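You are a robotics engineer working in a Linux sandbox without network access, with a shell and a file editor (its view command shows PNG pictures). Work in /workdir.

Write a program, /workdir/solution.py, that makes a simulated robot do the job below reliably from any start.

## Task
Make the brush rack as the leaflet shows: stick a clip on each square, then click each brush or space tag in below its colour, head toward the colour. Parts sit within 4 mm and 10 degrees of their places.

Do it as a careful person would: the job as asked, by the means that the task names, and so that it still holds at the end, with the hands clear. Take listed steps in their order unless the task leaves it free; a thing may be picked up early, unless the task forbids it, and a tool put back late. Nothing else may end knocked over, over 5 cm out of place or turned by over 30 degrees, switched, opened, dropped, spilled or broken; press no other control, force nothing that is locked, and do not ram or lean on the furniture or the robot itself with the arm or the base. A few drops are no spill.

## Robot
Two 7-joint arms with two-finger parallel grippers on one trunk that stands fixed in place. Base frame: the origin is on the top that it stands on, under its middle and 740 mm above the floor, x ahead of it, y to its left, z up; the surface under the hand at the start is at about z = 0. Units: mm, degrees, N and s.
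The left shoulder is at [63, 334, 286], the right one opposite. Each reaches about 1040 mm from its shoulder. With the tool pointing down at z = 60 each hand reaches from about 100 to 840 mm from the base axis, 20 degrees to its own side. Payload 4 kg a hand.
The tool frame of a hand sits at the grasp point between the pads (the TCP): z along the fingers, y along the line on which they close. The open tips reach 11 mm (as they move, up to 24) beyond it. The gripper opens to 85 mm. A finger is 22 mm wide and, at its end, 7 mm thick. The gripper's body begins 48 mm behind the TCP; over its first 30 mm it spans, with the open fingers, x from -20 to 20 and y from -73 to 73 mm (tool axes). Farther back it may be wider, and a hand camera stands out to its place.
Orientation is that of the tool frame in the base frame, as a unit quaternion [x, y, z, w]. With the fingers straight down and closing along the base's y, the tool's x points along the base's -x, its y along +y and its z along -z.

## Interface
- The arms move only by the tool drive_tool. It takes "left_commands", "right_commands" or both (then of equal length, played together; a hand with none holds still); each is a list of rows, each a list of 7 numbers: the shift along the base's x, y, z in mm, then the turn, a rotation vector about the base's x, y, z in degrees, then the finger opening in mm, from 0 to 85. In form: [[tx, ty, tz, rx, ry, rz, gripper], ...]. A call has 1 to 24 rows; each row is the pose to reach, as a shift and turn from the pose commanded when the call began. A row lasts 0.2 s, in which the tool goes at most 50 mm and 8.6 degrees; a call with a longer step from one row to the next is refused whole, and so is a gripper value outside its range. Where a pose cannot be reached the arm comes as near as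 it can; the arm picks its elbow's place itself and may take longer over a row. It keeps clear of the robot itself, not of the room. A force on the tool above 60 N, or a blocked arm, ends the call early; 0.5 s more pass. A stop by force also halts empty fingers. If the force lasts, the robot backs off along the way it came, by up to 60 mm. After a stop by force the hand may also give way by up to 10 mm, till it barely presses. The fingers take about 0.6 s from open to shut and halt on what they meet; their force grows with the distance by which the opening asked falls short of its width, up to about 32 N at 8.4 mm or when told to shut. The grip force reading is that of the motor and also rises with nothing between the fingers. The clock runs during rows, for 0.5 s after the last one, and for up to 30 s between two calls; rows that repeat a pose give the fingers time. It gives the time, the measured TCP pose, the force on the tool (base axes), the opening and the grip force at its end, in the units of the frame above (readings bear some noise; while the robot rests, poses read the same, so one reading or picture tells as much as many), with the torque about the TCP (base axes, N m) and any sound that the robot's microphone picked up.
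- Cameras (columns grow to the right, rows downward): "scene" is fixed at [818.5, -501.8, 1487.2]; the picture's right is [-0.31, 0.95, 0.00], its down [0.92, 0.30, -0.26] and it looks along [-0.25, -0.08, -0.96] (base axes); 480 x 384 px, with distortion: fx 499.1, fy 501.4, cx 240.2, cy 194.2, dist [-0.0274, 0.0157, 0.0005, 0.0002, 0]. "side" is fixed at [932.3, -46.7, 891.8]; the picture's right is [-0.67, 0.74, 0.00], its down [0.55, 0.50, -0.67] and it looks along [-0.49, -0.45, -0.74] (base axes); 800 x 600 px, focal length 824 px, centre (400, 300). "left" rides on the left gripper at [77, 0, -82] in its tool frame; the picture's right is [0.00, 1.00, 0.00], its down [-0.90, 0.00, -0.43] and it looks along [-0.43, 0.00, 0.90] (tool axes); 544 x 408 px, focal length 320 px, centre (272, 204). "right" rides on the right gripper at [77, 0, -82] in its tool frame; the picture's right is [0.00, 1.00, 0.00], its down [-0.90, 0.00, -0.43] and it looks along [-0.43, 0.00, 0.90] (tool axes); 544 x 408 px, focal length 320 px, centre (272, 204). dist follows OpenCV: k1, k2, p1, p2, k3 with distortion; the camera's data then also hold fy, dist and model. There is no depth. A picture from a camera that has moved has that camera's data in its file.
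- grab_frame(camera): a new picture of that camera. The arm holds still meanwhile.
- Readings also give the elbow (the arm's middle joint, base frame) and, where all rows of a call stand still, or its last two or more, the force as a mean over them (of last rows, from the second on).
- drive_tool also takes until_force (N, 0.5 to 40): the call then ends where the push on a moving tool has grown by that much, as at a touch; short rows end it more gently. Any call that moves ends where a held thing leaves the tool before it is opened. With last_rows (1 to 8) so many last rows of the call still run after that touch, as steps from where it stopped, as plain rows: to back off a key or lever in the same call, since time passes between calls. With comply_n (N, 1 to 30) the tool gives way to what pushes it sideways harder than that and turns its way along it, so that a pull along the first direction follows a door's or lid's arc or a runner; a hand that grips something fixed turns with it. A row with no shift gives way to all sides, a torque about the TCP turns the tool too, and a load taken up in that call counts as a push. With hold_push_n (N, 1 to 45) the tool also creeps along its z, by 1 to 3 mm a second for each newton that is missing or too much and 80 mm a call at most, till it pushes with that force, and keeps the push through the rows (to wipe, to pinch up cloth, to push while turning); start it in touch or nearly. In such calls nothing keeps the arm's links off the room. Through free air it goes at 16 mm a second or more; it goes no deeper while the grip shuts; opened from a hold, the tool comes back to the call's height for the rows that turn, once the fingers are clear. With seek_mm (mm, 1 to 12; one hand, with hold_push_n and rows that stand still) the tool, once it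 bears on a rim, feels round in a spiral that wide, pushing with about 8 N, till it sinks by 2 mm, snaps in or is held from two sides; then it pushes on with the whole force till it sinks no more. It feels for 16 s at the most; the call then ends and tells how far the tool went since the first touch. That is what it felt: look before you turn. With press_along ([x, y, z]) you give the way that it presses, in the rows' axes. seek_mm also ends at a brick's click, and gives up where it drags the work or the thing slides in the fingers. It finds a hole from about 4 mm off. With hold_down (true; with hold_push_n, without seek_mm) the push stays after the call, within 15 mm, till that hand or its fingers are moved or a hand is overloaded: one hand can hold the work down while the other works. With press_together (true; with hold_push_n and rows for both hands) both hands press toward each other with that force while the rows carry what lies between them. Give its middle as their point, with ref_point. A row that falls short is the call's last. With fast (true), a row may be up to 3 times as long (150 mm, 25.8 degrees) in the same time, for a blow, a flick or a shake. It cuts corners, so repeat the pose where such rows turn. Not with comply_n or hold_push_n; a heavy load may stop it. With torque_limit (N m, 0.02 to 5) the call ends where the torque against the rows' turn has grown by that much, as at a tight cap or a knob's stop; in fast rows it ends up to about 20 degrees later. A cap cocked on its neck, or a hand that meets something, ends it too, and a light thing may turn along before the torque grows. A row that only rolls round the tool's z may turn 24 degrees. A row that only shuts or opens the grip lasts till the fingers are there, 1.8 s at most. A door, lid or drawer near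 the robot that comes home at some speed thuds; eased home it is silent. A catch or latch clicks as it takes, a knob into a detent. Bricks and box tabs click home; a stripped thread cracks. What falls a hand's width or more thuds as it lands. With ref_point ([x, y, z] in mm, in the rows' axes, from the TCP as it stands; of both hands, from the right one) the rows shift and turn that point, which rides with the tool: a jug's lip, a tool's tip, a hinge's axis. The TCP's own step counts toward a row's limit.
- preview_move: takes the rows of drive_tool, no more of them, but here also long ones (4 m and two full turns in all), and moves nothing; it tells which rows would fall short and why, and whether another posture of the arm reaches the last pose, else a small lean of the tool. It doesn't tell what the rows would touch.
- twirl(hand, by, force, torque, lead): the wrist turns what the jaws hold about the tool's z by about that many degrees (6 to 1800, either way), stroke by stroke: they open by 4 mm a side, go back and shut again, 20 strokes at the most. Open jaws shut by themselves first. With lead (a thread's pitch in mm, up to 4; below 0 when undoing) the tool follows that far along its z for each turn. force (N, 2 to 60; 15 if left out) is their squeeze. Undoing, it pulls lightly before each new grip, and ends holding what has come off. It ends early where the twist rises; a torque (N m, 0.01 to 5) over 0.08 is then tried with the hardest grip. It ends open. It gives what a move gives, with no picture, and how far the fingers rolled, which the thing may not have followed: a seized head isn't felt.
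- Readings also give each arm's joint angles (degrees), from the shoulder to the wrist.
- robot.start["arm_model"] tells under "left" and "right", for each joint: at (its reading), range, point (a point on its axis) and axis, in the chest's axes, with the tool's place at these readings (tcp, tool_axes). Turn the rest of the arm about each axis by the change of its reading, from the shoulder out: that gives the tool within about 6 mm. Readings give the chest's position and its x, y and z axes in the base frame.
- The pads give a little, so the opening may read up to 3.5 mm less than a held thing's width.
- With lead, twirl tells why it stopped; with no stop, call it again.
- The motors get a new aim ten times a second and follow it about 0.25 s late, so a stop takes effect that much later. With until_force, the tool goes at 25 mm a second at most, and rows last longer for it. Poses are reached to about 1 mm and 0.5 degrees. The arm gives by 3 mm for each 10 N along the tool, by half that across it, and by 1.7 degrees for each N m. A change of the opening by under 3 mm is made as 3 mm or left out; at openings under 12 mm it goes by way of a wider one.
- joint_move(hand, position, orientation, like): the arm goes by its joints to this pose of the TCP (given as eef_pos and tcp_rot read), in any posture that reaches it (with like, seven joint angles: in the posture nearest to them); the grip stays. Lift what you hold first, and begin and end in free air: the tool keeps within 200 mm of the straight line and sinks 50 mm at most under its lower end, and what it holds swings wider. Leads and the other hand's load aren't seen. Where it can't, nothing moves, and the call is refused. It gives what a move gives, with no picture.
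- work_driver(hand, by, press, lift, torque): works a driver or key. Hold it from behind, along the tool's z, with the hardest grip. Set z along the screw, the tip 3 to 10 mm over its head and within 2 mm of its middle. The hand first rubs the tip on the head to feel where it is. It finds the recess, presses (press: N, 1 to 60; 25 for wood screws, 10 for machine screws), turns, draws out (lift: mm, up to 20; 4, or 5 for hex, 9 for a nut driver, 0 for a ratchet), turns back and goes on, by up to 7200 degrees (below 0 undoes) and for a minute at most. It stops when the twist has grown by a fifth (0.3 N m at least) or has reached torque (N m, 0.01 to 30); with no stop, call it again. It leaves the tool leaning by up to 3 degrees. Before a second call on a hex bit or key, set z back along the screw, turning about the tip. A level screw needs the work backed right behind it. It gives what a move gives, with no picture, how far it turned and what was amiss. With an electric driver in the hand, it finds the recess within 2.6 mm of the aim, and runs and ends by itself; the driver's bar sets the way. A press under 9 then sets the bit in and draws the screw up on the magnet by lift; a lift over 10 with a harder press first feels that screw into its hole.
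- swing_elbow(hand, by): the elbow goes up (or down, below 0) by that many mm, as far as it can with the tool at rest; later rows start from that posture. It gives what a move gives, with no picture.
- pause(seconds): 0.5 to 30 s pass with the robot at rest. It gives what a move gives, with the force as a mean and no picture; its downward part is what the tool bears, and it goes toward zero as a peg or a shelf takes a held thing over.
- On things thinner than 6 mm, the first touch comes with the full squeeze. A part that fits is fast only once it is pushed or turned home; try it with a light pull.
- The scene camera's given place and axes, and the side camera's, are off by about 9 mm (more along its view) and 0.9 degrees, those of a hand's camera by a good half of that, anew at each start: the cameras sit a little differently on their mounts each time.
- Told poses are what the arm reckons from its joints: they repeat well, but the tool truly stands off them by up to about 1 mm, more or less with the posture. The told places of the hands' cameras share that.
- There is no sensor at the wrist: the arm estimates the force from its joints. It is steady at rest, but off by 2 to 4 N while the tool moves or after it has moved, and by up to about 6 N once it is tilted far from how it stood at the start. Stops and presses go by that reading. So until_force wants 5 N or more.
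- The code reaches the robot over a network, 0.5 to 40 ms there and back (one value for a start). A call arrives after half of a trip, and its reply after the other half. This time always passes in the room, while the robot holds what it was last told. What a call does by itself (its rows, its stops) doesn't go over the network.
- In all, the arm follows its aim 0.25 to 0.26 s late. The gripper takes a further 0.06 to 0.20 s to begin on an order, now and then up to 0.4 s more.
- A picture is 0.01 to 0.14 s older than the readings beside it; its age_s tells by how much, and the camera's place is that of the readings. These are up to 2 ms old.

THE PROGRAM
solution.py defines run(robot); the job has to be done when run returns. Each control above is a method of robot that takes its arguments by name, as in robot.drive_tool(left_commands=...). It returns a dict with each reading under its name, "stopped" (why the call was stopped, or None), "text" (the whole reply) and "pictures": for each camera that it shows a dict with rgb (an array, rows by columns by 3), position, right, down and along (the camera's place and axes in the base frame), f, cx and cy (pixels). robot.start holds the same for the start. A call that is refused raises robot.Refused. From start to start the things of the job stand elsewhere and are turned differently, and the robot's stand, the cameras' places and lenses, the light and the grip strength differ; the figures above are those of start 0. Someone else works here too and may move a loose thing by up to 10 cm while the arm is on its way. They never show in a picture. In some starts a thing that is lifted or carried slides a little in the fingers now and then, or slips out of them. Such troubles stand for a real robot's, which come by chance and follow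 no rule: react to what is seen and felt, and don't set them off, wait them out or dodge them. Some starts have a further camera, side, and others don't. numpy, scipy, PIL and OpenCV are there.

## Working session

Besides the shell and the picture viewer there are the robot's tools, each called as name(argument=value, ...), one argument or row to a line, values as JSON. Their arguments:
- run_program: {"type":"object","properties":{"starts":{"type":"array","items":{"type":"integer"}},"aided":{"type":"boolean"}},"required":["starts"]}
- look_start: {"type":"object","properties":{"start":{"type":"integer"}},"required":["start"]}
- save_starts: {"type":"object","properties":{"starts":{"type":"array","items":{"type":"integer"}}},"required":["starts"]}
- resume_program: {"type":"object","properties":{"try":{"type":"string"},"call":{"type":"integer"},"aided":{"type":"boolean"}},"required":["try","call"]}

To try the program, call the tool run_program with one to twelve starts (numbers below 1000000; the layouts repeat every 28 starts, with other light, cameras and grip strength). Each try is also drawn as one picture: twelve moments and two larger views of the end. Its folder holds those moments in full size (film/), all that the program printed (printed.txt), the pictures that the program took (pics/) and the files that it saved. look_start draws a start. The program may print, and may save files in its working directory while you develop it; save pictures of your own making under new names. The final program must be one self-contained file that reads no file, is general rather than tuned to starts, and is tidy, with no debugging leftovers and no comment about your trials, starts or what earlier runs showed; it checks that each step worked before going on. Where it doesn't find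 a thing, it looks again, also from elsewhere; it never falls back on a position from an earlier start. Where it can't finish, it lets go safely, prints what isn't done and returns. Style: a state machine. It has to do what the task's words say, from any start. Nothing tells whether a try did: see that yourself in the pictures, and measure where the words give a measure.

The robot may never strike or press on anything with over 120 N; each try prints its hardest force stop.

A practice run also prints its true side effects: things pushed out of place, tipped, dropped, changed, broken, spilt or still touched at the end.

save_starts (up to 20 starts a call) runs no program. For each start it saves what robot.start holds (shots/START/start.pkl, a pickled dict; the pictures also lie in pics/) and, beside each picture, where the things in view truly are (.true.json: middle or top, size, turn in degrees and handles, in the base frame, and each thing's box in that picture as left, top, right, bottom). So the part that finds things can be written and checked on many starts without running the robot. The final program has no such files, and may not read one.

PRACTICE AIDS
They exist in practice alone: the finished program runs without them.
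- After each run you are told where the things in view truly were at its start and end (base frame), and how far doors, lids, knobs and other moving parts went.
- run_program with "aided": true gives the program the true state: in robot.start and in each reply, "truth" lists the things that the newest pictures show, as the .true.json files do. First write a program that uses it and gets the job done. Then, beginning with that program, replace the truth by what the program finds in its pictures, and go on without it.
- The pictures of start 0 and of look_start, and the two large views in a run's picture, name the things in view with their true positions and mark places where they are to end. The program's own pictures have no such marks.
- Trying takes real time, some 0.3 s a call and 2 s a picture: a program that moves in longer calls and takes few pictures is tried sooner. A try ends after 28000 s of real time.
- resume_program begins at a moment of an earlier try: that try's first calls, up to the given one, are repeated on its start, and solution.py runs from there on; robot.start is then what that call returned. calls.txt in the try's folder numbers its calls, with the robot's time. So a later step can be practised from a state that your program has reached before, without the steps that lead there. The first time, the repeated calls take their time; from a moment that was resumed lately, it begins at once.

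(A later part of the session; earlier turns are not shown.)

```bash
cd /workdir && ls && wc -l src/* && cat dev/build.sh && cat src/a_*.py src/b_*.py
```

```text
dev
pics
runs
shots
solution.py
src
src_v1
start0
   97 src/a_geometry.py
  352 src/b_vision.py
  336 src/c_parts.py
  205 src/d_arm.py
  145 src/e_bench.py
  166 src/f_plan.py
  388 src/g_job.py
 1689 total
cd /workdir; cat src/[a-z]_*.py > dev/sol.py
if [ "$1" = final ]; then cp dev/sol.py solution.py; else cat dev/sol.py dev/wrap.py $1 > solution.py; fi
"""Builds the brush rack: a clip on every square, then every brush and tag clicked in below its colour.

The right arm does the work and finds everything with its own camera. The states of RackBuilder are:

    MAKE_ROOM -> FIND_FRAME -> CHOOSE
    CHOOSE -> SURVEY -> CHOOSE                               the next part hasn't been seen yet
    CHOOSE -> INSPECT -> GRASP -> PLACE -> FASTEN -> CHOOSE  one part onto the rack
                         GRASP -> SET_ASIDE -> CHOOSE        a part that lay badly is laid flat first
    any mishap -> RECOVER -> CHOOSE -> SEARCH -> CHOOSE
    CHOOSE -> REVIEW -> FINISH -> DONE
"""
import re
from dataclasses import dataclass, field, replace
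from enum import Enum, auto
from functools import cached_property, partial
from itertools import product

import cv2
import numpy as np
from scipy import ndimage
from scipy.spatial import cKDTree
from scipy.spatial.transform import Rotation

# ---------------------------------------------------------------- geometry (mm, degrees)

X, Y, Z = np.eye(3)


def turn(vector):
    """Rotation matrix of a rotation vector in degrees."""
    return cv2.Rodrigues(np.radians(np.asarray(vector, float)))[0]


def turn_vector(matrix):
    return Rotation.from_matrix(matrix).as_rotvec(degrees=True)


def unit(v):
    return v / np.maximum(np.linalg.norm(v, axis=-1, keepdims=True), 1e-9)


def angle(a, b):
    return np.degrees(np.arccos(np.clip(unit(a) @ unit(b), -1, 1)))


def swing(a, b):
    """Rotation vector of the least turn that takes direction a to direction b."""
    return unit(np.cross(a, b)) * angle(a, b)


def heading(v):
    return np.degrees(np.arctan2(v[1], v[0]))


def flat(v):
    return v * [1, 1, 0]


def apart(a, b):
    """Distance seen from above."""
    return np.linalg.norm(flat(a - b), axis=-1)


@dataclass
class Pose:
    R: np.ndarray
    p: np.ndarray

    def __call__(self, points):
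        return np.asarray(points, float) @ self.R.T + self.p

    def __matmul__(self, other):
        return Pose(self.R @ other.R, self(other.p))

    def inverse(self):
        return Pose(self.R.T, -self.p @ self.R)

    def moved(self, shift, rotation=(0, 0, 0)):
        """Shifted, and turned about its own origin, along the outer axes."""
        return Pose(turn(rotation) @ self.R, self.p + shift)

    def near(self, other, shift, degrees):
        turned = np.degrees(np.arccos(np.clip((np.sum(self.R * other.R) - 1) / 2, -1, 1)))
        return np.linalg.norm(self.p - other.p) <= shift and turned <= degrees

    @property
    def tilt(self):
        return angle(self.R @ Z, Z)


def level_pose(position, yaw=0.0):
    return Pose(turn(Z * yaw), np.array(position, float))


def box(xs, ys, zs):
    return np.array(list(product(xs, ys, zs)), float)


# ---------------------------------------------------------------- pictures

# The hand camera in the tool frame as told; its axes are the picture's right, down and along.
CAMERA = Pose(np.array([Y, unit(np.array([-0.903, 0, -0.43])), unit(np.array([-0.43, 0, 0.903]))]).T,
              np.array([77.0, 0.0, -81.6]))


def tip_depth(opening):
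    """How far the fingertips reach beyond the TCP."""
    return np.interp(opening, [10, 22, 40, 60, 85], [24.4, 24.2, 22.6, 19.0, 11.0])


def finger_hulls(opening):
    """Convex pieces, in the tool frame, that cover the fingers and their links."""
    half, tip = opening / 2, tip_depth(opening)
    pad = np.vstack([box((-11, 11), (half, half + 7), (tip,)), box((-11, 11), (half, half + 13), (tip - 6, tip - 40))])
    link = np.vstack([box((-14, 14), (half, half + 24), (tip - 38, tip - 50)), box((-20, 20), (4, 62), (-75,))])
    return [hull * [1, side, 1] for hull in (pad, link) for side in (-1, 1)]


def fill(mask, pixels, value=1):
    hull = cv2.convexHull(np.round(np.clip(pixels, -4000, 4000) * 8).astype(np.int32))
    cv2.fillConvexPoly(mask, hull, value, shift=3)


def sample(image, pixels):
    pixels = np.asarray(pixels, np.float32)
    grid = pixels.reshape(-1, pixels.shape[-2], 2)
    values = cv2.remap(image, grid, None, cv2.INTER_LINEAR, borderMode=cv2.BORDER_REPLICATE)
    return values.reshape(pixels.shape[:-1] + image.shape[2:])


class Optics:
    """What is learnt about the hand camera in this run: its true seat and its colour cast."""

    def __init__(self):
        self.seat = level_pose([0, 0, 0])
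        self.white = np.ones(3, np.float32)


class View:
    """One picture of the hand camera."""

    def __init__(self, picture, optics, opening):
        self.picture, self.optics, self.opening = picture, optics, opening
        axes = np.array([picture["right"], picture["down"], picture["along"]], float).T
        self.told = Pose(Rotation.from_matrix(axes).as_matrix(), np.array(picture["position"], float))
        self.tool = self.told @ CAMERA.inverse()
        self.f = picture["f"]
        self.middle = np.array([picture["cx"], picture["cy"]]) - 0.5
        self.shape = picture["rgb"].shape[:2]
        self.tints = {}

    @property
    def camera(self):
        return self.told @ self.optics.seat

    def project(self, points, seat=None):
        local = (self.told @ (seat or self.optics.seat)).inverse()(points)
        return self.middle + self.f * local[..., :2] / np.maximum(local[..., 2:], 1.0)

    def ground(self, pixels, z):
        """Where the rays through these pixels meet the level z."""
        camera, slope = self.camera, (np.asarray(pixels, float) - self.middle) / self.f
        rays = np.concatenate([slope, np.ones_like(slope[..., :1])], -1) @ camera.R.T
        return camera.p + rays * (z - camera.p[2]) / np.minimum(rays[..., 2:], -1e-3)

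    def scale(self, point):
        """Pixels for each mm at this point."""
        return self.f / max(self.camera.inverse()(point)[2], 20.0)

    def shows(self, points):
        return sample(self.clear, self.project(np.atleast_2d(points))) > 0.99

    @cached_property
    def clear(self):
        """1 where the fingers hide nothing."""
        hidden = np.zeros(self.shape, np.uint8)
        for hull in finger_hulls(self.opening):
            fill(hidden, self.project(self.tool(hull)))
        hidden[[0, -1]] = hidden[:, [0, -1]] = 1
        return 1 - cv2.dilate(hidden, np.ones((5, 5), np.uint8)).astype(np.float32)

    @cached_property
    def rgb(self):
        return cv2.GaussianBlur(self.picture["rgb"].astype(np.float32), (0, 0), 0.7) / self.optics.white

    @cached_property
    def light(self):
        return np.log(self.rgb.mean(-1) + 12)

    @cached_property
    def chroma(self):
        """Colour without brightness: its direction is the hue, its length the saturation."""
        opponents = np.array([[1, 0], [-0.5, 0.866], [-0.5, -0.866]], np.float32)
        return self.rgb @ opponents / (self.rgb.max(-1, keepdims=True) + 12)

    @cached_property
    def saturation(self):
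        return np.linalg.norm(self.chroma, axis=-1)

    @cached_property
    def structure(self):
        """Products (xx, xy, yy) of the gradients of brightness and colour."""
        channels = np.dstack([self.light, 2.5 * cv2.GaussianBlur(self.chroma, (0, 0), 0.6)])
        dy, dx = np.gradient(channels, axis=(0, 1))
        return np.dstack([(dx * dx).sum(-1), (dx * dy).sum(-1), (dy * dy).sum(-1)])

    def balanced(self, greys):
        """Learns the camera's colour cast from these values of grey things; gives the picture without it."""
        self.optics.white = self.optics.white * np.median((greys + 1) / (greys + 1).mean(1, keepdims=True), 0)
        return View(self.picture, self.optics, self.opening)

    def tint(self, colour):
        """About 1 where the picture has this colour, 0 where it is grey or of another hue."""
        key = tuple(colour)
        if key not in self.tints:
            u, v = colour / (colour @ colour)
            across = np.maximum(abs(self.chroma @ np.float32([-v, u])) - 0.1, 0)
            self.tints[key] = np.clip(self.chroma @ np.float32([u, v]) - 2 * across, 0, 1.1)
        return self.tints[key]


# ---------------------------------------------------------------- fitting models to edges

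BLOOM = 0.3  # by about so many pixels blur lets a bright thing seem larger all round


@dataclass
class Matches:
    """Model points, each with the line in the picture on which it was seen."""
    view: View
    points: np.ndarray
    pixels: np.ndarray
    normals: np.ndarray
    weights: np.ndarray

    def misses(self, pose, seat=None):
        return np.sum((self.view.project(pose(self.points), seat) - self.pixels) * self.normals, -1)


def seek(view, pose, points, normals, response, reach):
    """Looks along each normal for the peak of response(pixels, normals), which runs from 0 to 1."""
    steps = np.arange(-np.ceil(reach) - 0.5, np.ceil(reach) + 1, 0.5)
    pixels = view.project(pose(points))
    strength = response(pixels[:, None] + normals[:, None] * steps[:, None], normals)
    rows = np.arange(len(points))
    best = 1 + np.argmax((strength * np.exp(-0.3 * (steps / reach) ** 2))[:, 1:-1], 1)
    before, peak, after = (strength[rows, best + i] for i in (-1, 0, 1))
    finer = np.clip(0.5 * (after - before) / np.maximum(2 * peak - before - after, 1e-6), -1, 1)
    return Matches(view, points, pixels + normals * (steps[best] + finer / 2)[:, None], normals, np.maximum(peak, 0))


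def soften(strength, half):
    strength = np.maximum(strength, 0)
    return strength / (strength + half)


def falling(image, half):
    """Response to a drop of this image along the normal."""
    def response(pixels, normals):
        return soften(sample(image, pixels - normals[:, None]) - sample(image, pixels + normals[:, None]), half)
    return response


def dark_line(image):
    def response(pixels, normals):
        sides = np.minimum(*(sample(image, pixels + side * normals[:, None]) for side in (-2.5, 2.5)))
        return soften(sides - sample(image, pixels), 0.08)
    return response


def least_change(misses, weights, spread, slack):
    """The change, about as large as spread, that best cancels misses(change); misses over slack count less."""
    spread = np.asarray(spread, float)
    start = misses(np.zeros(len(spread)))
    slopes = np.array([(misses(step * 0.02) - start) / 0.02 for step in np.eye(len(spread))]).T * spread
    change = np.zeros(len(spread))
    for widen in (8, 4, 2, 1, 1):
        trust = weights / (1 + ((start + slopes @ change) / (slack * widen)) ** 2)
        change = -np.linalg.solve((slopes.T * trust) @ slopes + np.eye(len(spread)), (slopes.T * trust) @ start)
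    return change * spread


def adjust(pose, matches, spread, slack=0.7):
    """The pose moved onto its matches; spread limits its shifts and turns along the base's axes."""
    if not matches:
        return pose
    change = least_change(lambda d: np.concatenate([m.misses(pose.moved(d[:3], d[3:6])) for m in matches]) + d[6],
                          np.concatenate([m.weights for m in matches]), (*spread, BLOOM), slack)
    return pose.moved(change[:3], change[3:6])


# ---------------------------------------------------------------- the frame

# The frame's origin is the middle of its board; x runs from the colours to the squares, y along their rows.
TABLE_Z, MAT_Z, BOARD_Z, RIM_Z = 0.0, 8.0, 17.0, 22.0
FRAME_HALF, BOARD_HALF = np.array([119.0, 203.0, 0]), np.array([102.1, 186.1, 0])
SLOTS, PITCH = 8, 45.0
SLOT_Y = PITCH * (np.arange(SLOTS) - (SLOTS - 1) / 2)
SWATCHES, SQUARES = box((-89.1,), SLOT_Y, (0,)), box((-22.0,), SLOT_Y, (0,))
SWATCH_HALF, SQUARE_HALF = np.array([7.0, 17.0, 0]), np.array([12.2, 12.2, 0])
BLANK_BOARD = box((-60, 10, 30, 50), SLOT_Y, (0,))
RIM = np.vstack([box(*sides, (RIM_Z - BOARD_Z,)) for x, y, _ in (FRAME_HALF - 1, BOARD_HALF + 1)
                 for sides in (((-x, x), np.arange(-y, y, 3)), (np.arange(-x, x, 3), (-y, y)))])
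ON_THE_LEVEL = (20, 20, 0, 0, 0, 10)


def within(frame, points, half):
    """Which of these points lie over the rectangle of this half size round the frame's middle."""
    return np.all(abs(frame.inverse()(points))[..., :2] < half[:2], -1)


def colour_spots(view):
    """Middles and colours of the coloured patches that have the shape of a swatch."""
    count, labels, stats, _ = cv2.connectedComponentsWithStats(
        ((view.saturation > 0.16) & (view.rgb.max(-1) > 50)).astype(np.uint8), connectivity=4)
    spots = []
    for label in range(1, count):
        if not 80 < stats[label, cv2.CC_STAT_AREA] < 8000:
            continue
        patch = labels == label
        core = patch & (view.saturation > np.percentile(view.saturation[patch], 80) / 2)
        outline = view.ground(np.argwhere(core)[:, ::-1], BOARD_Z)
        (x, y), sides, _ = cv2.minAreaRect(outline[:, :2].astype(np.float32))
        if np.allclose(sorted(sides), 2 * SWATCH_HALF[:2], atol=4.5):
            spots.append((np.array([x, y, BOARD_Z]), np.median(view.chroma[patch], 0)))
    return spots


def discover_frame(view):
    """The frame's pose and its colours in their order, if the picture shows the whole row of them."""
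    spots = colour_spots(view)
    for (first, _), (last, _) in product(spots, repeat=2):
        if abs(apart(first, last) / (PITCH * (SLOTS - 1)) - 1) > 0.07:
            continue
        row = [min(spots, key=lambda s: apart(s[0], at)) for at in np.linspace(first, last, SLOTS)]
        if apart(np.array([s[0] for s in row]), np.linspace(first, last, SLOTS)).max() > 4:
            continue
        yaw = heading(last - first) - 90
        pose = level_pose((first + last) / 2 - turn(Z * yaw) @ SWATCHES.mean(0), yaw)
        board, rim = (np.median(sample(view.light, view.project(pose(SWATCHES + X * d)))) for d in (21, -21))
        if board > rim + 0.3:
            return pose, np.array([s[1] for s in row])
    return None


def spot_matches(view, colours):
    """The swatches in a picture, told apart by their colours."""
    found = [(np.argmin(np.linalg.norm(colours - colour, axis=1)), at) for at, colour in colour_spots(view)]
    if len(found) < 3:
        return []
    points, pixels = SWATCHES[[i for i, _ in found]], view.project([at for _, at in found])
    return [Matches(view, points, pixels, np.tile(n, (len(found), 1)), np.ones(len(found))) for n in np.eye(2)]


def frame_matches(view, pose, reach, bare=False):
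    """The outlines of the swatches and the board, and of the squares too while they are bare."""
    outlines = [(SWATCHES, SWATCH_HALF, np.linspace(-0.6, 0.6, 5), falling(view.saturation, 0.15)),
                (np.zeros((1, 3)), BOARD_HALF, np.linspace(-0.9, 0.9, 30), falling(view.rgb.mean(-1), 25))]
    if bare:
        outlines.append((SQUARES, SQUARE_HALF, np.linspace(-0.6, 0.6, 5), dark_line(view.light)))
    matches = []
    for middles, half, stations, response in outlines:
        sides = [(n, n + np.cross(Z, n) * t) for n in (X, Y, -X, -Y) for t in stations]
        outward, border = np.array(sides).transpose(1, 0, 2)
        points, normals = (middles[:, None] + border * half).reshape(-1, 3), np.tile(outward, (len(middles), 1))
        seen = view.shows(pose(points - 2 * normals)) & view.shows(pose(points + 2 * normals))
        if seen.any():
            normals = unit(view.project(pose(points + normals)) - view.project(pose(points)))
            matches.append(seek(view, pose, points[seen], normals[seen], response, reach))
    return matches


def track_frame(view, pose):
    """The frame's pose as this picture shows it, or None if that is far from the given one."""
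    for reach in (7, 4, 2):
        pose = adjust(pose, frame_matches(view, pose, reach), (1, 1, 0, 0, 0, 0.5))
    agreed = [np.mean((abs(m.misses(pose)) < 1.5) & (m.weights > 0.35))
              for m in frame_matches(view, pose, 3) if len(m.points) > 10]
    return pose if min(agreed, default=0) > 0.4 else None


def refind_frame(view, pose, colours):
    """The frame's pose after it was pushed away from the given one, or None."""
    steps = np.arange(-150, 151, 3.0)
    shifts, inside = box(steps, steps, (0,)), box((-4,), (-13, 0, 13), (0,))
    outside = np.array([(-4, -21, 0), (-11, 0, 0), (-4, 21, 0)])
    tries = []
    for yaw in range(-45, 46):
        turned = pose.moved(0, Z * yaw)
        scores = sum(sign * sample(view.tint(colour), view.project(turned(swatch + points)[:, None] + shifts)).sum(0)
                     for swatch, colour in zip(SWATCHES, colours) for sign, points in ((1, inside), (-1, outside)))
        tries.append((scores.max(), turned.moved(shifts[scores.argmax()])))
    return track_frame(view, max(tries, key=lambda t: t[0])[1])


def deepened(colours, views):
    """The colours, each deep enough that the table's wood doesn't pass for it; overexposure pales the swatches."""
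    wood = [np.median(np.concatenate([v.tint(colour)[v.saturation > 0.2] for v in views])) for colour in colours]
    return colours * np.maximum(np.array(wood) / 0.53, 1)[:, None]


def calibrate(optics, views, pose, colours):
    """Finds the camera's seat and the bare frame's pose together; gives the pose, or None if the views disagree."""
    def improve(pose, matches, slack):
        def misses(d):
            return np.concatenate([m.misses(pose.moved(d[:3], d[3:6]), optics.seat.moved(d[6:9], d[9:]))
                                   for m in matches])
        change = least_change(misses, np.concatenate([m.weights for m in matches]),
                              ON_THE_LEVEL + (4, 4, 8, 0.6, 0.6, 0.6), slack)
        optics.seat = optics.seat.moved(change[6:9], change[9:])
        return pose.moved(change[:3], change[3:6])

    spots = [m for view in views for m in spot_matches(view, colours)]
    if len(spots) < 6:
        return None
    for slack in (5, 1.5, 1.5):
        pose = improve(pose, spots, slack)
    for reach in (5, 3, 2):
        pose = improve(pose, [m for view in views for m in frame_matches(view, pose, reach, bare=True)], 0.7)
    tracked = [track_frame(view, pose) for view in views]
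    return pose if all(other and other.near(pose, 1.5, 0.7) for other in tracked) else None


# ---------------------------------------------------------------- the leaflet

# It stands behind the frame and leans back. Its origin is the middle of its foot, y runs along that and z up its face.
LEAFLET_HALF_WIDTH, LEAFLET_HEIGHT, LEAFLET_DEPTH, LEAFLET_LEAN = 210.0, 297.0, 100.0, 25.0


def find_leaflet(views, frame):
    """The pose at which the leaflet's white stands out best against the table."""
    foot = box((0,), np.linspace(-0.95, 0.95, 15) * LEAFLET_HALF_WIDTH, (0,))
    sides = box((0,), (-LEAFLET_HALF_WIDTH, LEAFLET_HALF_WIDTH), np.linspace(10, 130, 6))
    edge, inward = np.vstack([foot, sides]), np.vstack([np.tile(Z, (len(foot), 1)), -unit(sides * Y)])
    places, tries = flat(frame(box(np.arange(-290, -125, 4), np.arange(-200, 201, 5), (0,)))), []
    for yaw in range(-25, 26):
        rotation, scores = frame.R @ turn(Z * yaw) @ turn(-Y * LEAFLET_LEAN), 0
        for view in views:
            inner, outer = (view.project(((edge + step * inward) @ rotation.T)[:, None] + places) for step in (6, -6))
            contrast = np.clip(sample(view.saturation, outer) - 2 * sample(view.saturation, inner), 0, 0.15)
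            scores = scores + (contrast * sample(view.clear, inner) * sample(view.clear, outer)).sum(0)
        tries.append((scores.max(), Pose(rotation, places[scores.argmax()])))
    return max(tries, key=lambda t: t[0])[1]


def leaflet_distance(leaflet, points):
    local = leaflet.inverse()(points)
    inside = np.clip(local, (-LEAFLET_DEPTH, -LEAFLET_HALF_WIDTH, 0), (0, LEAFLET_HALF_WIDTH, LEAFLET_HEIGHT))
    return np.linalg.norm(local - inside, axis=-1)
```

```bash
cd /workdir && cat src/c_*.py src/d_*.py
```

```text
# ---------------------------------------------------------------- the parts

# A part's origin is the point of its underside that belongs on the middle of its square, and its axes then lie
# along the frame's: x runs from head to tail, or along a clip's channel.

@dataclass(eq=False)
class Shape:
    """Convex pieces as (points, layer from below, shade); two pieces of one shade show no edge between them."""
    name: str
    pieces: list

    @cached_property
    def points(self):
        return np.vstack([piece[0] for piece in self.pieces])

    @cached_property
    def cloud(self):
        """Points all through the shape, about 3 mm apart."""
        chords = np.vstack([self.points] + [np.linspace(points[:, None], points[None], 9).reshape(-1, 3)
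                                            for points, _, _ in self.pieces])
        return chords[np.unique(np.round(chords / 3) @ (1, 1e3, 1e6), return_index=True)[1]]

    @cached_property
    def middle(self):
        return np.array([(self.points[:, 0].min() + self.points[:, 0].max()) / 2, 0, 6])


def ring(middle, first, second):
    around = np.linspace(0, 2 * np.pi, 20, endpoint=False)[:, None]
    return np.array(middle) + np.cos(around) * first + np.sin(around) * second


def stem(*sections):
    """Ovals (x, half width, half height) round the axis of a handle."""
    return np.vstack([ring((x, 0, AXIS_Z), Y * wide, Z * high) for x, wide, high in sections])


def stack(x, *sections):
    """Level ovals (z, half length, half width) over one another."""
    return np.vstack([ring((x, 0, z), X * long, Y * wide) for z, long, wide in sections])


def prong(*corners):
    return np.array([(x, y, z) for x in (-5, 5) for y, z in corners], float)


PLAIN, COLOURED = 0, 1
AXIS_Z = 5.5
CLIP = Shape("clip", [(box((-11, 11), (-11, 11), (1.2, 2.5)), 0, 1)] + [
    (piece * [1, side, 1], 1, 3 + side) for side in (-1, 1) for piece in (
        prong((4, 2.5), (6.6, 2.5), (4, 8.5), (6.6, 8.5)), prong((4, 8.5), (6.6, 8.5), (6.1, 13.7), (7, 13.5)))])
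BRUSH = Shape("brush", [
    (stem((92.6, 1.5, 1), (91, 3.8, 2.4), (87.7, 5.5, 3.4), (77.7, 8.4, 5.2), (67.7, 9.7, 6), (57.7, 10.1, 6.2),
          (47.7, 9.6, 5.9), (37.7, 8.2, 5.2), (27.7, 6, 4)), 0, COLOURED),
    (stem((27.7, 6, 4), (17.7, 4.2, 3.1)), 0, COLOURED),
    (stem((17.7, 4.2, 3.1), (5, 3.4, 2.6)), 0, COLOURED),
    (stem((5, 3.4, 2.6), (-24, 3.4, 2.6)), 0, COLOURED),
    (stack(-38.7, (0, 7, 4.5), (2.5, 14.5, 9.3), (5.3, 18, 12), (8.6, 17.4, 11.5)), 0, COLOURED),
    (np.vstack([box((39.3, 83), (-3.6, 3.6), (9.5,)), box((50, 68), (-3.6, 3.6), (10.5,))]), 1, PLAIN),
    (stack(-38.7, (8.6, 16.7, 11), (18.7, 18, 12.1)), 1, PLAIN),
    (stack(-38.7, (18.7, 18, 12.1), (20.8, 16.6, 11.2), (24, 7, 4.5)), 2, COLOURED)])
TAG = Shape("space tag", [
    (np.vstack([box((12.7, 56), (-11.2, 11.2), (1, 10)), box((13.7, 55), (-10.2, 10.2), (0, 11))]), 0, COLOURED),
    (box((-15, 14), (-3.4, 3.4), (3.3, 7.8)), 0, COLOURED),
    (stack(-21, (0, 8.6, 8.6), (8.4, 8.6, 8.6)), 0, COLOURED),
    (box((17.2, 51.7), (-7.7, 7.7), (11,)), 1, PLAIN)])


class Drawing:
    """A shape as one view would show it."""
    FINE, MARGIN = 2, 10

    def __init__(self, shape, pose, view):
        self.shape, self.view = shape, view
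        self.pixels = [view.project(pose(piece[0])) for piece in shape.pieces]
        everything, size = np.vstack(self.pixels), np.array(view.shape[::-1])
        self.low = np.clip(everything.min(0) - self.MARGIN, 0, size - 2).astype(int)
        self.high = np.clip(everything.max(0) + self.MARGIN, self.low + 1, size).astype(int)
        self.shades = np.array([PLAIN] + [piece[2] for piece in shape.pieces])
        self.labels = np.zeros((self.high - self.low)[::-1] * self.FINE, np.uint8)
        eye = pose.inverse()(view.camera.p)
        above = np.sign(eye[2] - AXIS_Z)
        order = [(above * layer, -np.linalg.norm(points.mean(0) - eye)) for points, layer, _ in shape.pieces]
        for i in sorted(range(len(order)), key=order.__getitem__):
            fill(self.labels, self._fine(self.pixels[i]), i + 1)

    def _fine(self, pixels):
        return (pixels - self.low + 0.5) * self.FINE - 0.5

    def _label(self, pixels):
        at = np.clip(np.round(self._fine(pixels)), 0, np.array(self.labels.shape[::-1]) - 1).astype(int)
        return self.labels[at[:, 1], at[:, 0]]

    def crop(self, image):
        return image[self.low[1]:self.high[1], self.low[0]:self.high[0]]

    @property
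    def shading(self):
        return self.shades[self.labels[::self.FINE, ::self.FINE]]

    def edges(self):
        """Points of the shape on its visible edges, with the picture's normals toward the lower shade."""
        rows = []
        for i, ((points, _, _), pixels) in enumerate(zip(self.shape.pieces, self.pixels)):
            hull = cv2.convexHull(pixels.astype(np.float32), returnPoints=False)[:, 0]
            corners = np.hstack([points, pixels])[hull]
            sides = np.roll(corners, -1, 0) - corners
            ends = np.concatenate([[0], np.cumsum(np.linalg.norm(sides[:, 3:], axis=1))])
            along = np.interp(np.arange(1, ends[-1], max(2.5, ends[-1] / 150)), ends, np.arange(len(ends)))
            side = np.minimum(along.astype(int), len(hull) - 1)
            rows.append(np.hstack([corners[side] + sides[side] * (along - side)[:, None],
                                   unit(sides[side][:, [4, 3]] * [1, -1]), np.full((len(side), 1), i + 1)]))
        points, pixels, normals, label = np.hsplit(np.vstack(rows), [3, 5, 7])
        if not len(points):
            return points, normals
        inner, outer = self._label(pixels - normals * 0.8), self._label(pixels + normals * 1.3)
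        drop = np.sign(self.shades[inner] - self.shades[outer])
        seen = (inner == label[:, 0]) & (drop != 0) & (sample(self.view.clear, pixels) > 0.99)
        return points[seen], (normals * drop[:, None])[seen]


def edge_matches(shape, pose, views, response, reach):
    matches = []
    for view in views:
        points, normals = Drawing(shape, pose, view).edges()
        if len(points):
            matches.append(seek(view, pose, points, normals, response(view), reach))
    return matches


def refine(shape, pose, views, response, reaches, spread):
    for reach in reaches:
        pose = adjust(pose, edge_matches(shape, pose, views, response, reach), spread, max(0.7, reach / 4))
    return pose


def any_edge(view):
    """Response to a change of brightness or colour along the normal, less the change across it."""
    def response(pixels, normals):
        xx, xy, yy = np.moveaxis(sample(view.structure, pixels), -1, 0)
        u, v = normals[:, None, 0], normals[:, None, 1]
        along = np.maximum(xx * u * u + 2 * xy * u * v + yy * v * v, 0)
        return soften(np.sqrt(along) - np.sqrt(np.maximum(xx + yy - along, 0)), 0.04)
    return response


def colour_edge(colour):
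    return lambda view: falling(view.tint(colour), 0.2)


# ---------------------------------------------------------------- finding the parts

ANY_WAY = (10, 10, 5, 12, 12, 12)


@dataclass
class Sighting:
    shape: Shape
    pose: Pose
    score: float
    colour: int = None  # the slot whose colour it has; None for a clip

    @property
    def middle(self):
        return self.pose(self.shape.middle)

    @property
    def cloud(self):
        return self.pose(self.shape.cloud)


def resting(shape, rotation, middle, level):
    """The shape so turned, with its middle over this point and its lowest point on this level."""
    lowest = (shape.points @ rotation[2]).min()
    return Pose(rotation, flat(middle - rotation @ shape.middle) + Z * (level - min(lowest, 0)))


def settle(shape, pose, views, response):
    """Lays a pose that is all but flat on the table, mat or board quite flat on it."""
    level = min((TABLE_Z, MAT_Z, BOARD_Z), key=lambda z: abs(z - pose.p[2]))
    laid = resting(shape, turn(Z * heading(pose.R @ X)), pose(shape.middle), level)
    laid.p[2] = level
    if pose.tilt > 7 or abs(pose(shape.points * X)[:, 2] - level).max() > 3.7:
        return pose
    return refine(shape, laid, views, response, (2, 2), ON_THE_LEVEL)


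def overlap(shape, pose, views, colour):
    """How well the shape's coloured patches cover those in the pictures, from 0 to 1; pale glare counts little."""
    both, either = 0, 1
    for view in views:
        drawing = Drawing(shape, pose, view)
        covered = drawing.labels[::Drawing.FINE, ::Drawing.FINE] > 0
        near = cv2.dilate(covered.astype(np.uint8), np.ones((17, 17), np.uint8)) * drawing.crop(view.clear) > 0
        drawn, tint = drawing.shading[near] == COLOURED, drawing.crop(view.tint(colour))[near]
        seen, pale = tint > 0.55, (tint > 0.2) & (tint <= 0.55)
        both += np.sum(drawn & seen)
        either += np.sum(np.select([~covered[near], pale], [0.5 * seen, 0.2], drawn | seen))
    return both / either


def colour_score(shape, pose, views, colour):
    """How well a brush or tag in this pose explains the pictures by its patches and its edges: about 0.9 at best."""
    matches = edge_matches(shape, pose, views, colour_edge(colour), 2)
    on_edge = [m.weights * (abs(m.misses(pose)) < 1.2) for m in matches]
    return 0.75 * overlap(shape, pose, views, colour) + 0.4 * np.mean(np.concatenate(on_edge or [[0]]))


def colour_streaks(view, colour, palette, swatch, level):
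    """Middle, direction and length of each long patch of this colour of the palette, other than its swatch."""
    mask = ((view.tint(colour) > 0.62) & (view.clear > 0)).astype(np.uint8)
    fill(mask, view.project(swatch), 0)
    count, labels = cv2.connectedComponents(cv2.dilate(cv2.medianBlur(mask, 3), np.ones((11, 11), np.uint8)))
    streaks = []
    for label in np.flatnonzero(np.bincount(labels[mask > 0], minlength=count)[1:] > 120) + 1:
        patch = (labels == label) & (mask > 0)
        seen = np.median(view.chroma[patch], 0)
        if np.linalg.norm(palette - seen, axis=1).min() < 0.5 * np.linalg.norm(colour - seen):
            continue
        points = view.ground(np.argwhere(patch)[:, ::-1], level + AXIS_Z)
        mean = points.mean(0)
        direction = np.linalg.eigh(np.cov(points.T))[1][:, 2]
        low, high = np.percentile((points - mean) @ direction, (0.3, 99.7))
        if 45 < high - low < 230:
            streaks.append((mean + direction * (low + high) / 2, direction, high - low))
    return streaks


def fit_coloured(views, colour, streak, rolls):
    """The brush or tag that best explains a streak."""
    middle, direction, length = streak
    response, tries = colour_edge(colour), []
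    shapes = [shape for shape, fits in ((BRUSH, length > 90), (TAG, length < 125)) if fits]
    spread = ANY_WAY if len(views) > 1 else (10, 10, 0.3, 1, 1, 12)
    for shape, end, roll in product(shapes, (0, 180), rolls):
        pose = resting(shape, turn(Z * (heading(direction) + end)) @ turn(X * roll), middle, middle[2] - AXIS_Z)
        pose = refine(shape, pose, views, response, (16, 8, 4, 4, 3, 2), spread)
        tries.append(Sighting(shape, pose, colour_score(shape, pose, views, colour)))
    best = max(tries, key=lambda s: s.score)
    return Sighting(best.shape, settle(best.shape, best.pose, views, response), best.score)


def median_blur(image, size, low, high):
    coded = np.clip((image - low) * 255 / (high - low), 0, 255).astype(np.uint8)
    planes = [cv2.medianBlur(plane, size) for plane in cv2.split(coded)]
    return low + cv2.merge(planes).astype(np.float32) * (high - low) / 255


def clip_spots(view):
    """Colourless patches as large as a clip that stand out all round, each with how clearly it does."""
    centre = view.ground(view.middle, MAT_Z + 3)
    steps = np.arange(-330, 331, 2.0)
    grid = centre + np.dstack(np.meshgrid(steps, steps, 0.0))
    pixels = view.project(grid)
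    clear, light, chroma = (sample(image, pixels) for image in (view.clear, view.light, view.chroma))
    near_light, far_light = (median_blur(light, size, 3, 5.6) for size in (9, 5))
    near_chroma, far_chroma = (median_blur(chroma, size, -0.3, 0.3) for size in (9, 5))
    contrasts = []
    for step in np.round(ring((0, 0, 0), X * 10, Y * 10)[:, :2]).astype(int):
        darker = near_light - np.roll(far_light, step, (0, 1))
        other = np.linalg.norm(np.roll(far_chroma, step, (0, 1)) - near_chroma, axis=-1)
        contrasts.append(np.maximum(darker, 2.2 * other))
    stained = cv2.dilate(np.linalg.norm(chroma, axis=-1), cv2.getStructuringElement(cv2.MORPH_ELLIPSE, (9, 9)))
    score = np.maximum(np.sort(contrasts, 0)[3] - np.maximum(stained - 0.12, 0) * 3, 0)
    score = cv2.GaussianBlur(score, (0, 0), 1.5) * (near_light > np.log(75)) * ndimage.minimum_filter(clear, 9)
    peaks = (score == ndimage.maximum_filter(score, 13)) & (score > 0.06)
    return list(zip(grid[peaks], score[peaks]))


def stances(tilt, step, period=360):
    return [turn(Z * yaw) @ turn(tilt) for yaw in range(0, period, step)]


UPRIGHT = stances((0, 0, 0), 10, 180)
ASLANT = [rotation for way in range(0, 180, 45) for rotation in stances(turn(Z * way) @ X * 22, 15)]
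FALLEN = stances(X * 107, 15) + stances(Y * 117, 15) + stances(X * 180, 15, 180)


def sharpness(view, pixels, normals):
    """By how much more of an edge there is at these pixels than just beside them."""
    strength = [any_edge(view)(pixels + step * normals[:, None], normals) for step in (-3, 3, -0.6, 0, 0.6)]
    return np.max(strength[2:], 0) - np.mean(strength[:2], 0)


def clip_score(pose, views, length=32):
    """How sharply the pictures show at least this length of a clip's edges, less any colour on it: 0.5 at best."""
    def score(view):
        drawing = Drawing(CLIP, pose, view)
        points, normals = drawing.edges()
        covered = drawing.shading != PLAIN
        if not len(points) or not covered.any():
            return 0
        total = sharpness(view, view.project(pose(points))[:, None], normals).sum()
        stain = 2 * max(drawing.crop(view.saturation)[covered].mean() - 0.08, 0)
        return total / max(len(points), length * view.scale(pose.p)) - stain
    return np.mean([score(view) for view in views])


def scan_clip(view, rotations, near, places):
    """For each of these rotations, how well a clip's edges match with the clip at each of these places."""
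    shifts = view.project(places + Z * 5) - view.project(near + Z * 5)
    reach = int(min(abs(shifts).max(), 150)) + 2
    half = reach + int(22 * view.scale(near))
    corner = np.round(view.project(near + Z * 5)) - half
    window = corner + np.mgrid[:2 * half + 1, :2 * half + 1][::-1].transpose(1, 2, 0)
    maps = []
    for normal in ring((0, 0, 0), X, Y)[:10, :2]:
        strength = sharpness(view, window, np.tile(np.float32(normal), (len(window), 1)))
        maps.append(cv2.dilate(strength * sample(view.clear, window), np.ones((3, 3), np.uint8)))
    scores = []
    for rotation in rotations:
        pose = resting(CLIP, rotation, near, near[2])
        points, normals = Drawing(CLIP, pose, view).edges()
        total = np.zeros((2 * reach + 1, 2 * reach + 1), np.float32)
        starts = np.clip(np.round(view.project(pose(points)) - corner) - reach, 0, 2 * (half - reach)).astype(int)
        for (u, v), way in zip(starts, np.round(heading(normals.T) / 18).astype(int) % 10):
            total += maps[way][v:v + len(total), u:u + len(total)]
        scores.append((sample(total, shifts + reach) - 0.15 * len(points)) / view.scale(near))
    return np.array(scores)


def fit_clip(views, near, radius, levels, rotations=UPRIGHT + ASLANT + FALLEN):
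    """The clip that best explains the edges within this radius."""
    near, steps = flat(near) + Z * np.mean(levels), np.arange(-radius, radius + 0.1, 0.7)
    places = flat(near) + box(steps, steps, levels)
    scores = sum(scan_clip(view, rotations, near, places) for view in views)
    spread = (3, 3, 3, 8, 8, 8) if len(views) > 1 else (3, 3, 0.2, 1, 1, 8)
    tries = []
    for i in np.argsort(-scores.max(1))[:8]:
        place = places[scores[i].argmax()]
        pose = resting(CLIP, rotations[i], place, place[2])
        tries.append(refine(CLIP, pose, views, any_edge, (3, 2, 1.5, 1.5), spread))
    best = max(tries, key=lambda pose: clip_score(pose, views, 60))
    return Sighting(CLIP, settle(CLIP, best, views, any_edge), clip_score(best, views))


# ---------------------------------------------------------------- the arm

DOWN = turn(X * 180)  # fingers straight down, the camera on the side toward +x
CAMERA_DOWN = -25.5  # the lean at which the camera looks straight down
SAFE_Z = 60.0  # the hand and its load travel above this
WIDE_OPEN = 85.0
ROW_SHIFT, ROW_TURN, ROWS_A_CALL = 42.0, 8.0, 24
TOUCH_FORCE = 7.0
PRESS_STEP = 2.0
JOINT_RANGES = np.array([(-130, 80), (-60, 100), (0, 0), (17, 143), (-80, 80), (12, 110), (-160, 160)])
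# The hand's links, body, wrist and camera, in the tool frame.
HAND = np.vstack([box((-19, 19), (-50, -25, 25, 50), (-33,)), box((-14, 14), (-67, 67), (-85,)),
                  ring((0, 0, -80), X * 39, Y * 39)[::2], box((60, 100), (-38, 0, 38), (-78, -130))])


class Mishap(Exception):
    """A step didn't go as it should."""


def fingertips(opening):
    outer = opening / 2 + 7
    return box((-11, 0, 11), (-outer, 7 - outer, outer - 7, outer), (tip_depth(opening),))


def line(start, goal, pace):
    """Poses on the straight way to the goal, at most this far apart."""
    shift, rotation = goal.p - start.p, turn_vector(goal.R @ start.R.T)
    count = 1 + int(max(np.linalg.norm(shift) / pace, np.linalg.norm(rotation) / ROW_TURN))
    return [start.moved(shift * i / count, rotation * i / count) for i in range(1, count + 1)]


class Arm:
    """The right arm with its gripper and camera. It keeps track of the pose that is commanded."""

    def __init__(self, robot):
        self.robot, self.reply, self.optics = robot, robot.start, Optics()
        model = robot.start["arm_model"]["right"]
        chest = Pose(np.array(robot.start["chest axes"], float).T, np.array(robot.start["chest position"], float))
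        joints = chest([*model["point"], model["tcp"]])
        self.shoulder = flat(joints[0]) + Z * joints[1][2]
        self.upper_arm, self.forearm, self.hand = np.linalg.norm(np.diff(joints[1::2], axis=0), axis=1)
        self.pose, self.opening = self.measured, WIDE_OPEN
        self.load = None  # the points of a held part, in the tool frame
        self.heard = None  # the last sound of a clip: "snap" as it takes a part, "pop" as it lets one go
        self.leaflet = None
        self.caution = 0.0  # more room that is kept from the leaflet once the arm has touched something
        self.missed = []  # poses that the arm was sent to in vain

    @property
    def measured(self):
        rotation = Rotation.from_quat(self.reply["right_tcp_rot"]).as_matrix()
        return Pose(rotation, np.array(self.reply["right_eef_pos"], float))

    @property
    def width(self):
        return self.reply["right_gripper_width"]

    @property
    def holding(self):
        return self.load is not None and self.width > 3

    # ---- planning

    def attitude(self, point, side, lean, spin):
        """The tool's rotation over this point, by its lean to the side and inward and its spin."""
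        return turn(Z * heading(point - self.shoulder)) @ turn((side, lean, 0)) @ turn(Z * spin) @ DOWN

    def posture(self, pose):
        """The joint angles that give this pose with the elbow up."""
        wrist = pose(-Z * self.hand) - self.shoulder
        upper, fore, far = self.upper_arm, self.forearm, np.linalg.norm(wrist)
        bent = np.arccos(np.clip((far ** 2 - upper ** 2 - fore ** 2) / (2 * upper * fore), -1, 1))
        lowered = angle(wrist, Z) - heading((upper + fore * np.cos(bent), fore * np.sin(bent)))
        hand = (turn(Z * heading(wrist)) @ turn(Y * (lowered + np.degrees(bent)))).T @ pose.R
        return np.array([heading(wrist), lowered, 0, np.degrees(bent),
                         -heading(hand @ Z), angle(hand @ Z, Z), heading(Z @ hand)])

    def limbs(self, joints):
        """The poses of upper arm, forearm and tool in this posture; the z of each runs along it."""
        upper = Pose(turn(Z * joints[0]) @ turn(Y * joints[1]), self.shoulder)
        fore = upper @ Pose(turn(Y * joints[3]), Z * self.upper_arm)
        hand = fore @ Pose(turn(-Z * joints[4]) @ turn(Y * joints[5]), Z * self.forearm)
        return upper, fore, hand @ level_pose(Z * self.hand, 180 - joints[6])

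    def leaflet_room(self, joints):
        """How much room to spare there is between the arm in this posture and the leaflet."""
        upper, fore, tool = self.limbs(joints)
        along = np.linspace(50, self.upper_arm, 24)
        cores = [(upper(along[:, None] * Z - Y * 20), np.interp(along, (90, 150), (51, 62))),
                 (fore(np.linspace(0, Z * self.forearm, 12)), 70),
                 (tool(np.linspace(-Z * self.hand, -Z * 130, 8)), 65), (tool(HAND), 18)]
        return min(np.min(leaflet_distance(self.leaflet, points) - radius) for points, radius in cores)

    def nearly_reaches(self, pose):
        joints = self.posture(pose)
        return np.allclose(joints, np.clip(joints, *JOINT_RANGES.T), atol=5)

    def reaches(self, pose):
        """Whether the joints stay well within their ranges, and the arm clear of its column and the leaflet."""
        joints = self.posture(pose)
        return (np.array_equal(joints, np.clip(joints, *JOINT_RANGES.T))
                and apart(pose(-Z * self.hand), self.shoulder) > 130 and apart(pose(HAND), self.shoulder).min() > 75
                and (not self.leaflet or self.leaflet_room(joints) > self.caution)
                and not any(pose.near(other, 25, 12) for other in self.missed))

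    def lift(self, pose, opening):
        """How far the hand and its load in this pose are below the height for travel."""
        points = [fingertips(opening)] if self.load is None else [fingertips(self.width), self.load]
        return max(SAFE_Z - pose(np.vstack([HAND, *points]))[:, 2].min(), 0)

    def lifted(self, pose):
        return pose.moved(Z * self.lift(pose, self.opening))

    def way(self, start, goal, depth=4):
        """Poses up to the goal between which the joints can run evenly, with the hand neither sagging nor straying."""
        swept = [self.limbs(joints)[2] for joints in np.linspace(self.posture(start), self.posture(goal), 7)[1:-1]]
        stray = flat(swept[2].p - (start.p + goal.p) / 2)
        fine = (np.linalg.norm(stray) < 35 and start.near(goal, np.inf, 130)
                and all(self.lift(pose, self.opening) < 5 and self.reaches(pose) for pose in swept))
        for height, share in product(range(20, 200, 30), (1, 0.5, 0)) if depth and not fine else ():
            via = self.lifted(swept[2]).moved(Z * height - stray * share)
            if self.reaches(via):
                return self.way(start, via, depth - 1) + self.way(via, goal, depth - 1)
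        return [goal]

    # ---- moving

    def arrived(self, reply, goal):
        """Takes in the reply to a move; tells whether the move got to its goal."""
        self.reply, text = reply, reply["text"]
        for sound in re.findall("snap|pop", " ".join(re.findall("heard.*", text))):
            self.heard = sound
        if "leant on" in text:
            self.caution = 10.0
        cut_short = reply["stopped"] or "out of reach" in text
        self.pose = self.measured if cut_short else goal
        if self.load is not None and not self.holding:
            raise Mishap("the part slipped out of the fingers")
        return not cut_short

    def drive(self, path, **options):
        """Follows these poses, a row each; tells whether it got to the last."""
        for first in range(0, len(path), ROWS_A_CALL):
            poses = path[first:first + ROWS_A_CALL]
            rows = [[*(pose.p - self.pose.p), *turn_vector(pose.R @ self.pose.R.T), self.opening] for pose in poses]
            if not self.arrived(self.robot.drive_tool(right_commands=np.array(rows).tolist(), **options), poses[-1]):
                return False
        return True

    def rise(self, opening=0):
        """Straight up, gently at first, to the height for travel with the present opening or this one."""
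        for _ in range(3):
            height = max(self.lift(self.pose, self.opening), self.lift(self.pose, opening))
            if height < 1.5:
                return
            clear = self.pose.moved(Z * np.clip(height - 15, 0, 14))
            self.drive(line(self.pose, clear, 5) + line(clear, self.pose.moved(Z * height), 25))

    def travel(self, goal, opening):
        """Goes to this pose, or to above it if it lies lower than is safe."""
        self.rise(opening)
        if opening != self.opening:
            self.grip(opening)
        for pose in self.way(self.pose, self.lifted(goal)):
            try:
                reply = self.robot.joint_move(hand="right", position=pose.p.tolist(), like=self.posture(pose).tolist(),
                                              orientation=Rotation.from_matrix(pose.R).as_quat().tolist())
            except self.robot.Refused:
                reply = None
            if not reply or not self.arrived(reply, pose):
                self.missed.append(pose)
                raise Mishap("the arm didn't get where it was sent")

    def lower(self, goal):
        """Goes straight to this pose, slowly at last, unless it touches something; gives the way that is left."""
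        slow = goal.moved(unit(self.pose.p - goal.p) * min(14, np.linalg.norm(self.pose.p - goal.p)))
        self.drive(line(self.pose, slow, 5) + line(slow, goal, 1.8), until_force=TOUCH_FORCE)
        return np.linalg.norm(self.pose.p - goal.p)

    def grip(self, opening):
        if opening > 0:
            self.load = None
        self.opening = opening
        self.drive([self.pose] * 2)

    def let_go(self):
        """Opens and rises; a finger that lies under the part is first drawn out flat, so as not to tip it."""
        self.grip(self.width + 10)
        if abs(self.pose.R[2, 1]) > 0.3:
            self.drive(line(self.pose, self.pose.moved(self.pose.R @ Z * (-30, -30, -10)), 3))
        self.rise()

    def press(self, force, enough=lambda: False):
        """Pushes down from just over a thing, a little at a time; tells whether the force was reached."""
        unloaded = self.reply["right_contact_force"][2]
        for _ in range(int((8 + 0.6 * force) / PRESS_STEP)):
            self.drive([self.pose.moved(-Z * PRESS_STEP)])
            if enough() or self.reply["right_contact_force"][2] - unloaded > force:
                return True
        return False

    def view(self):
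        return View(self.robot.grab_frame(camera="right")["pictures"]["right"], self.optics, self.width)
```

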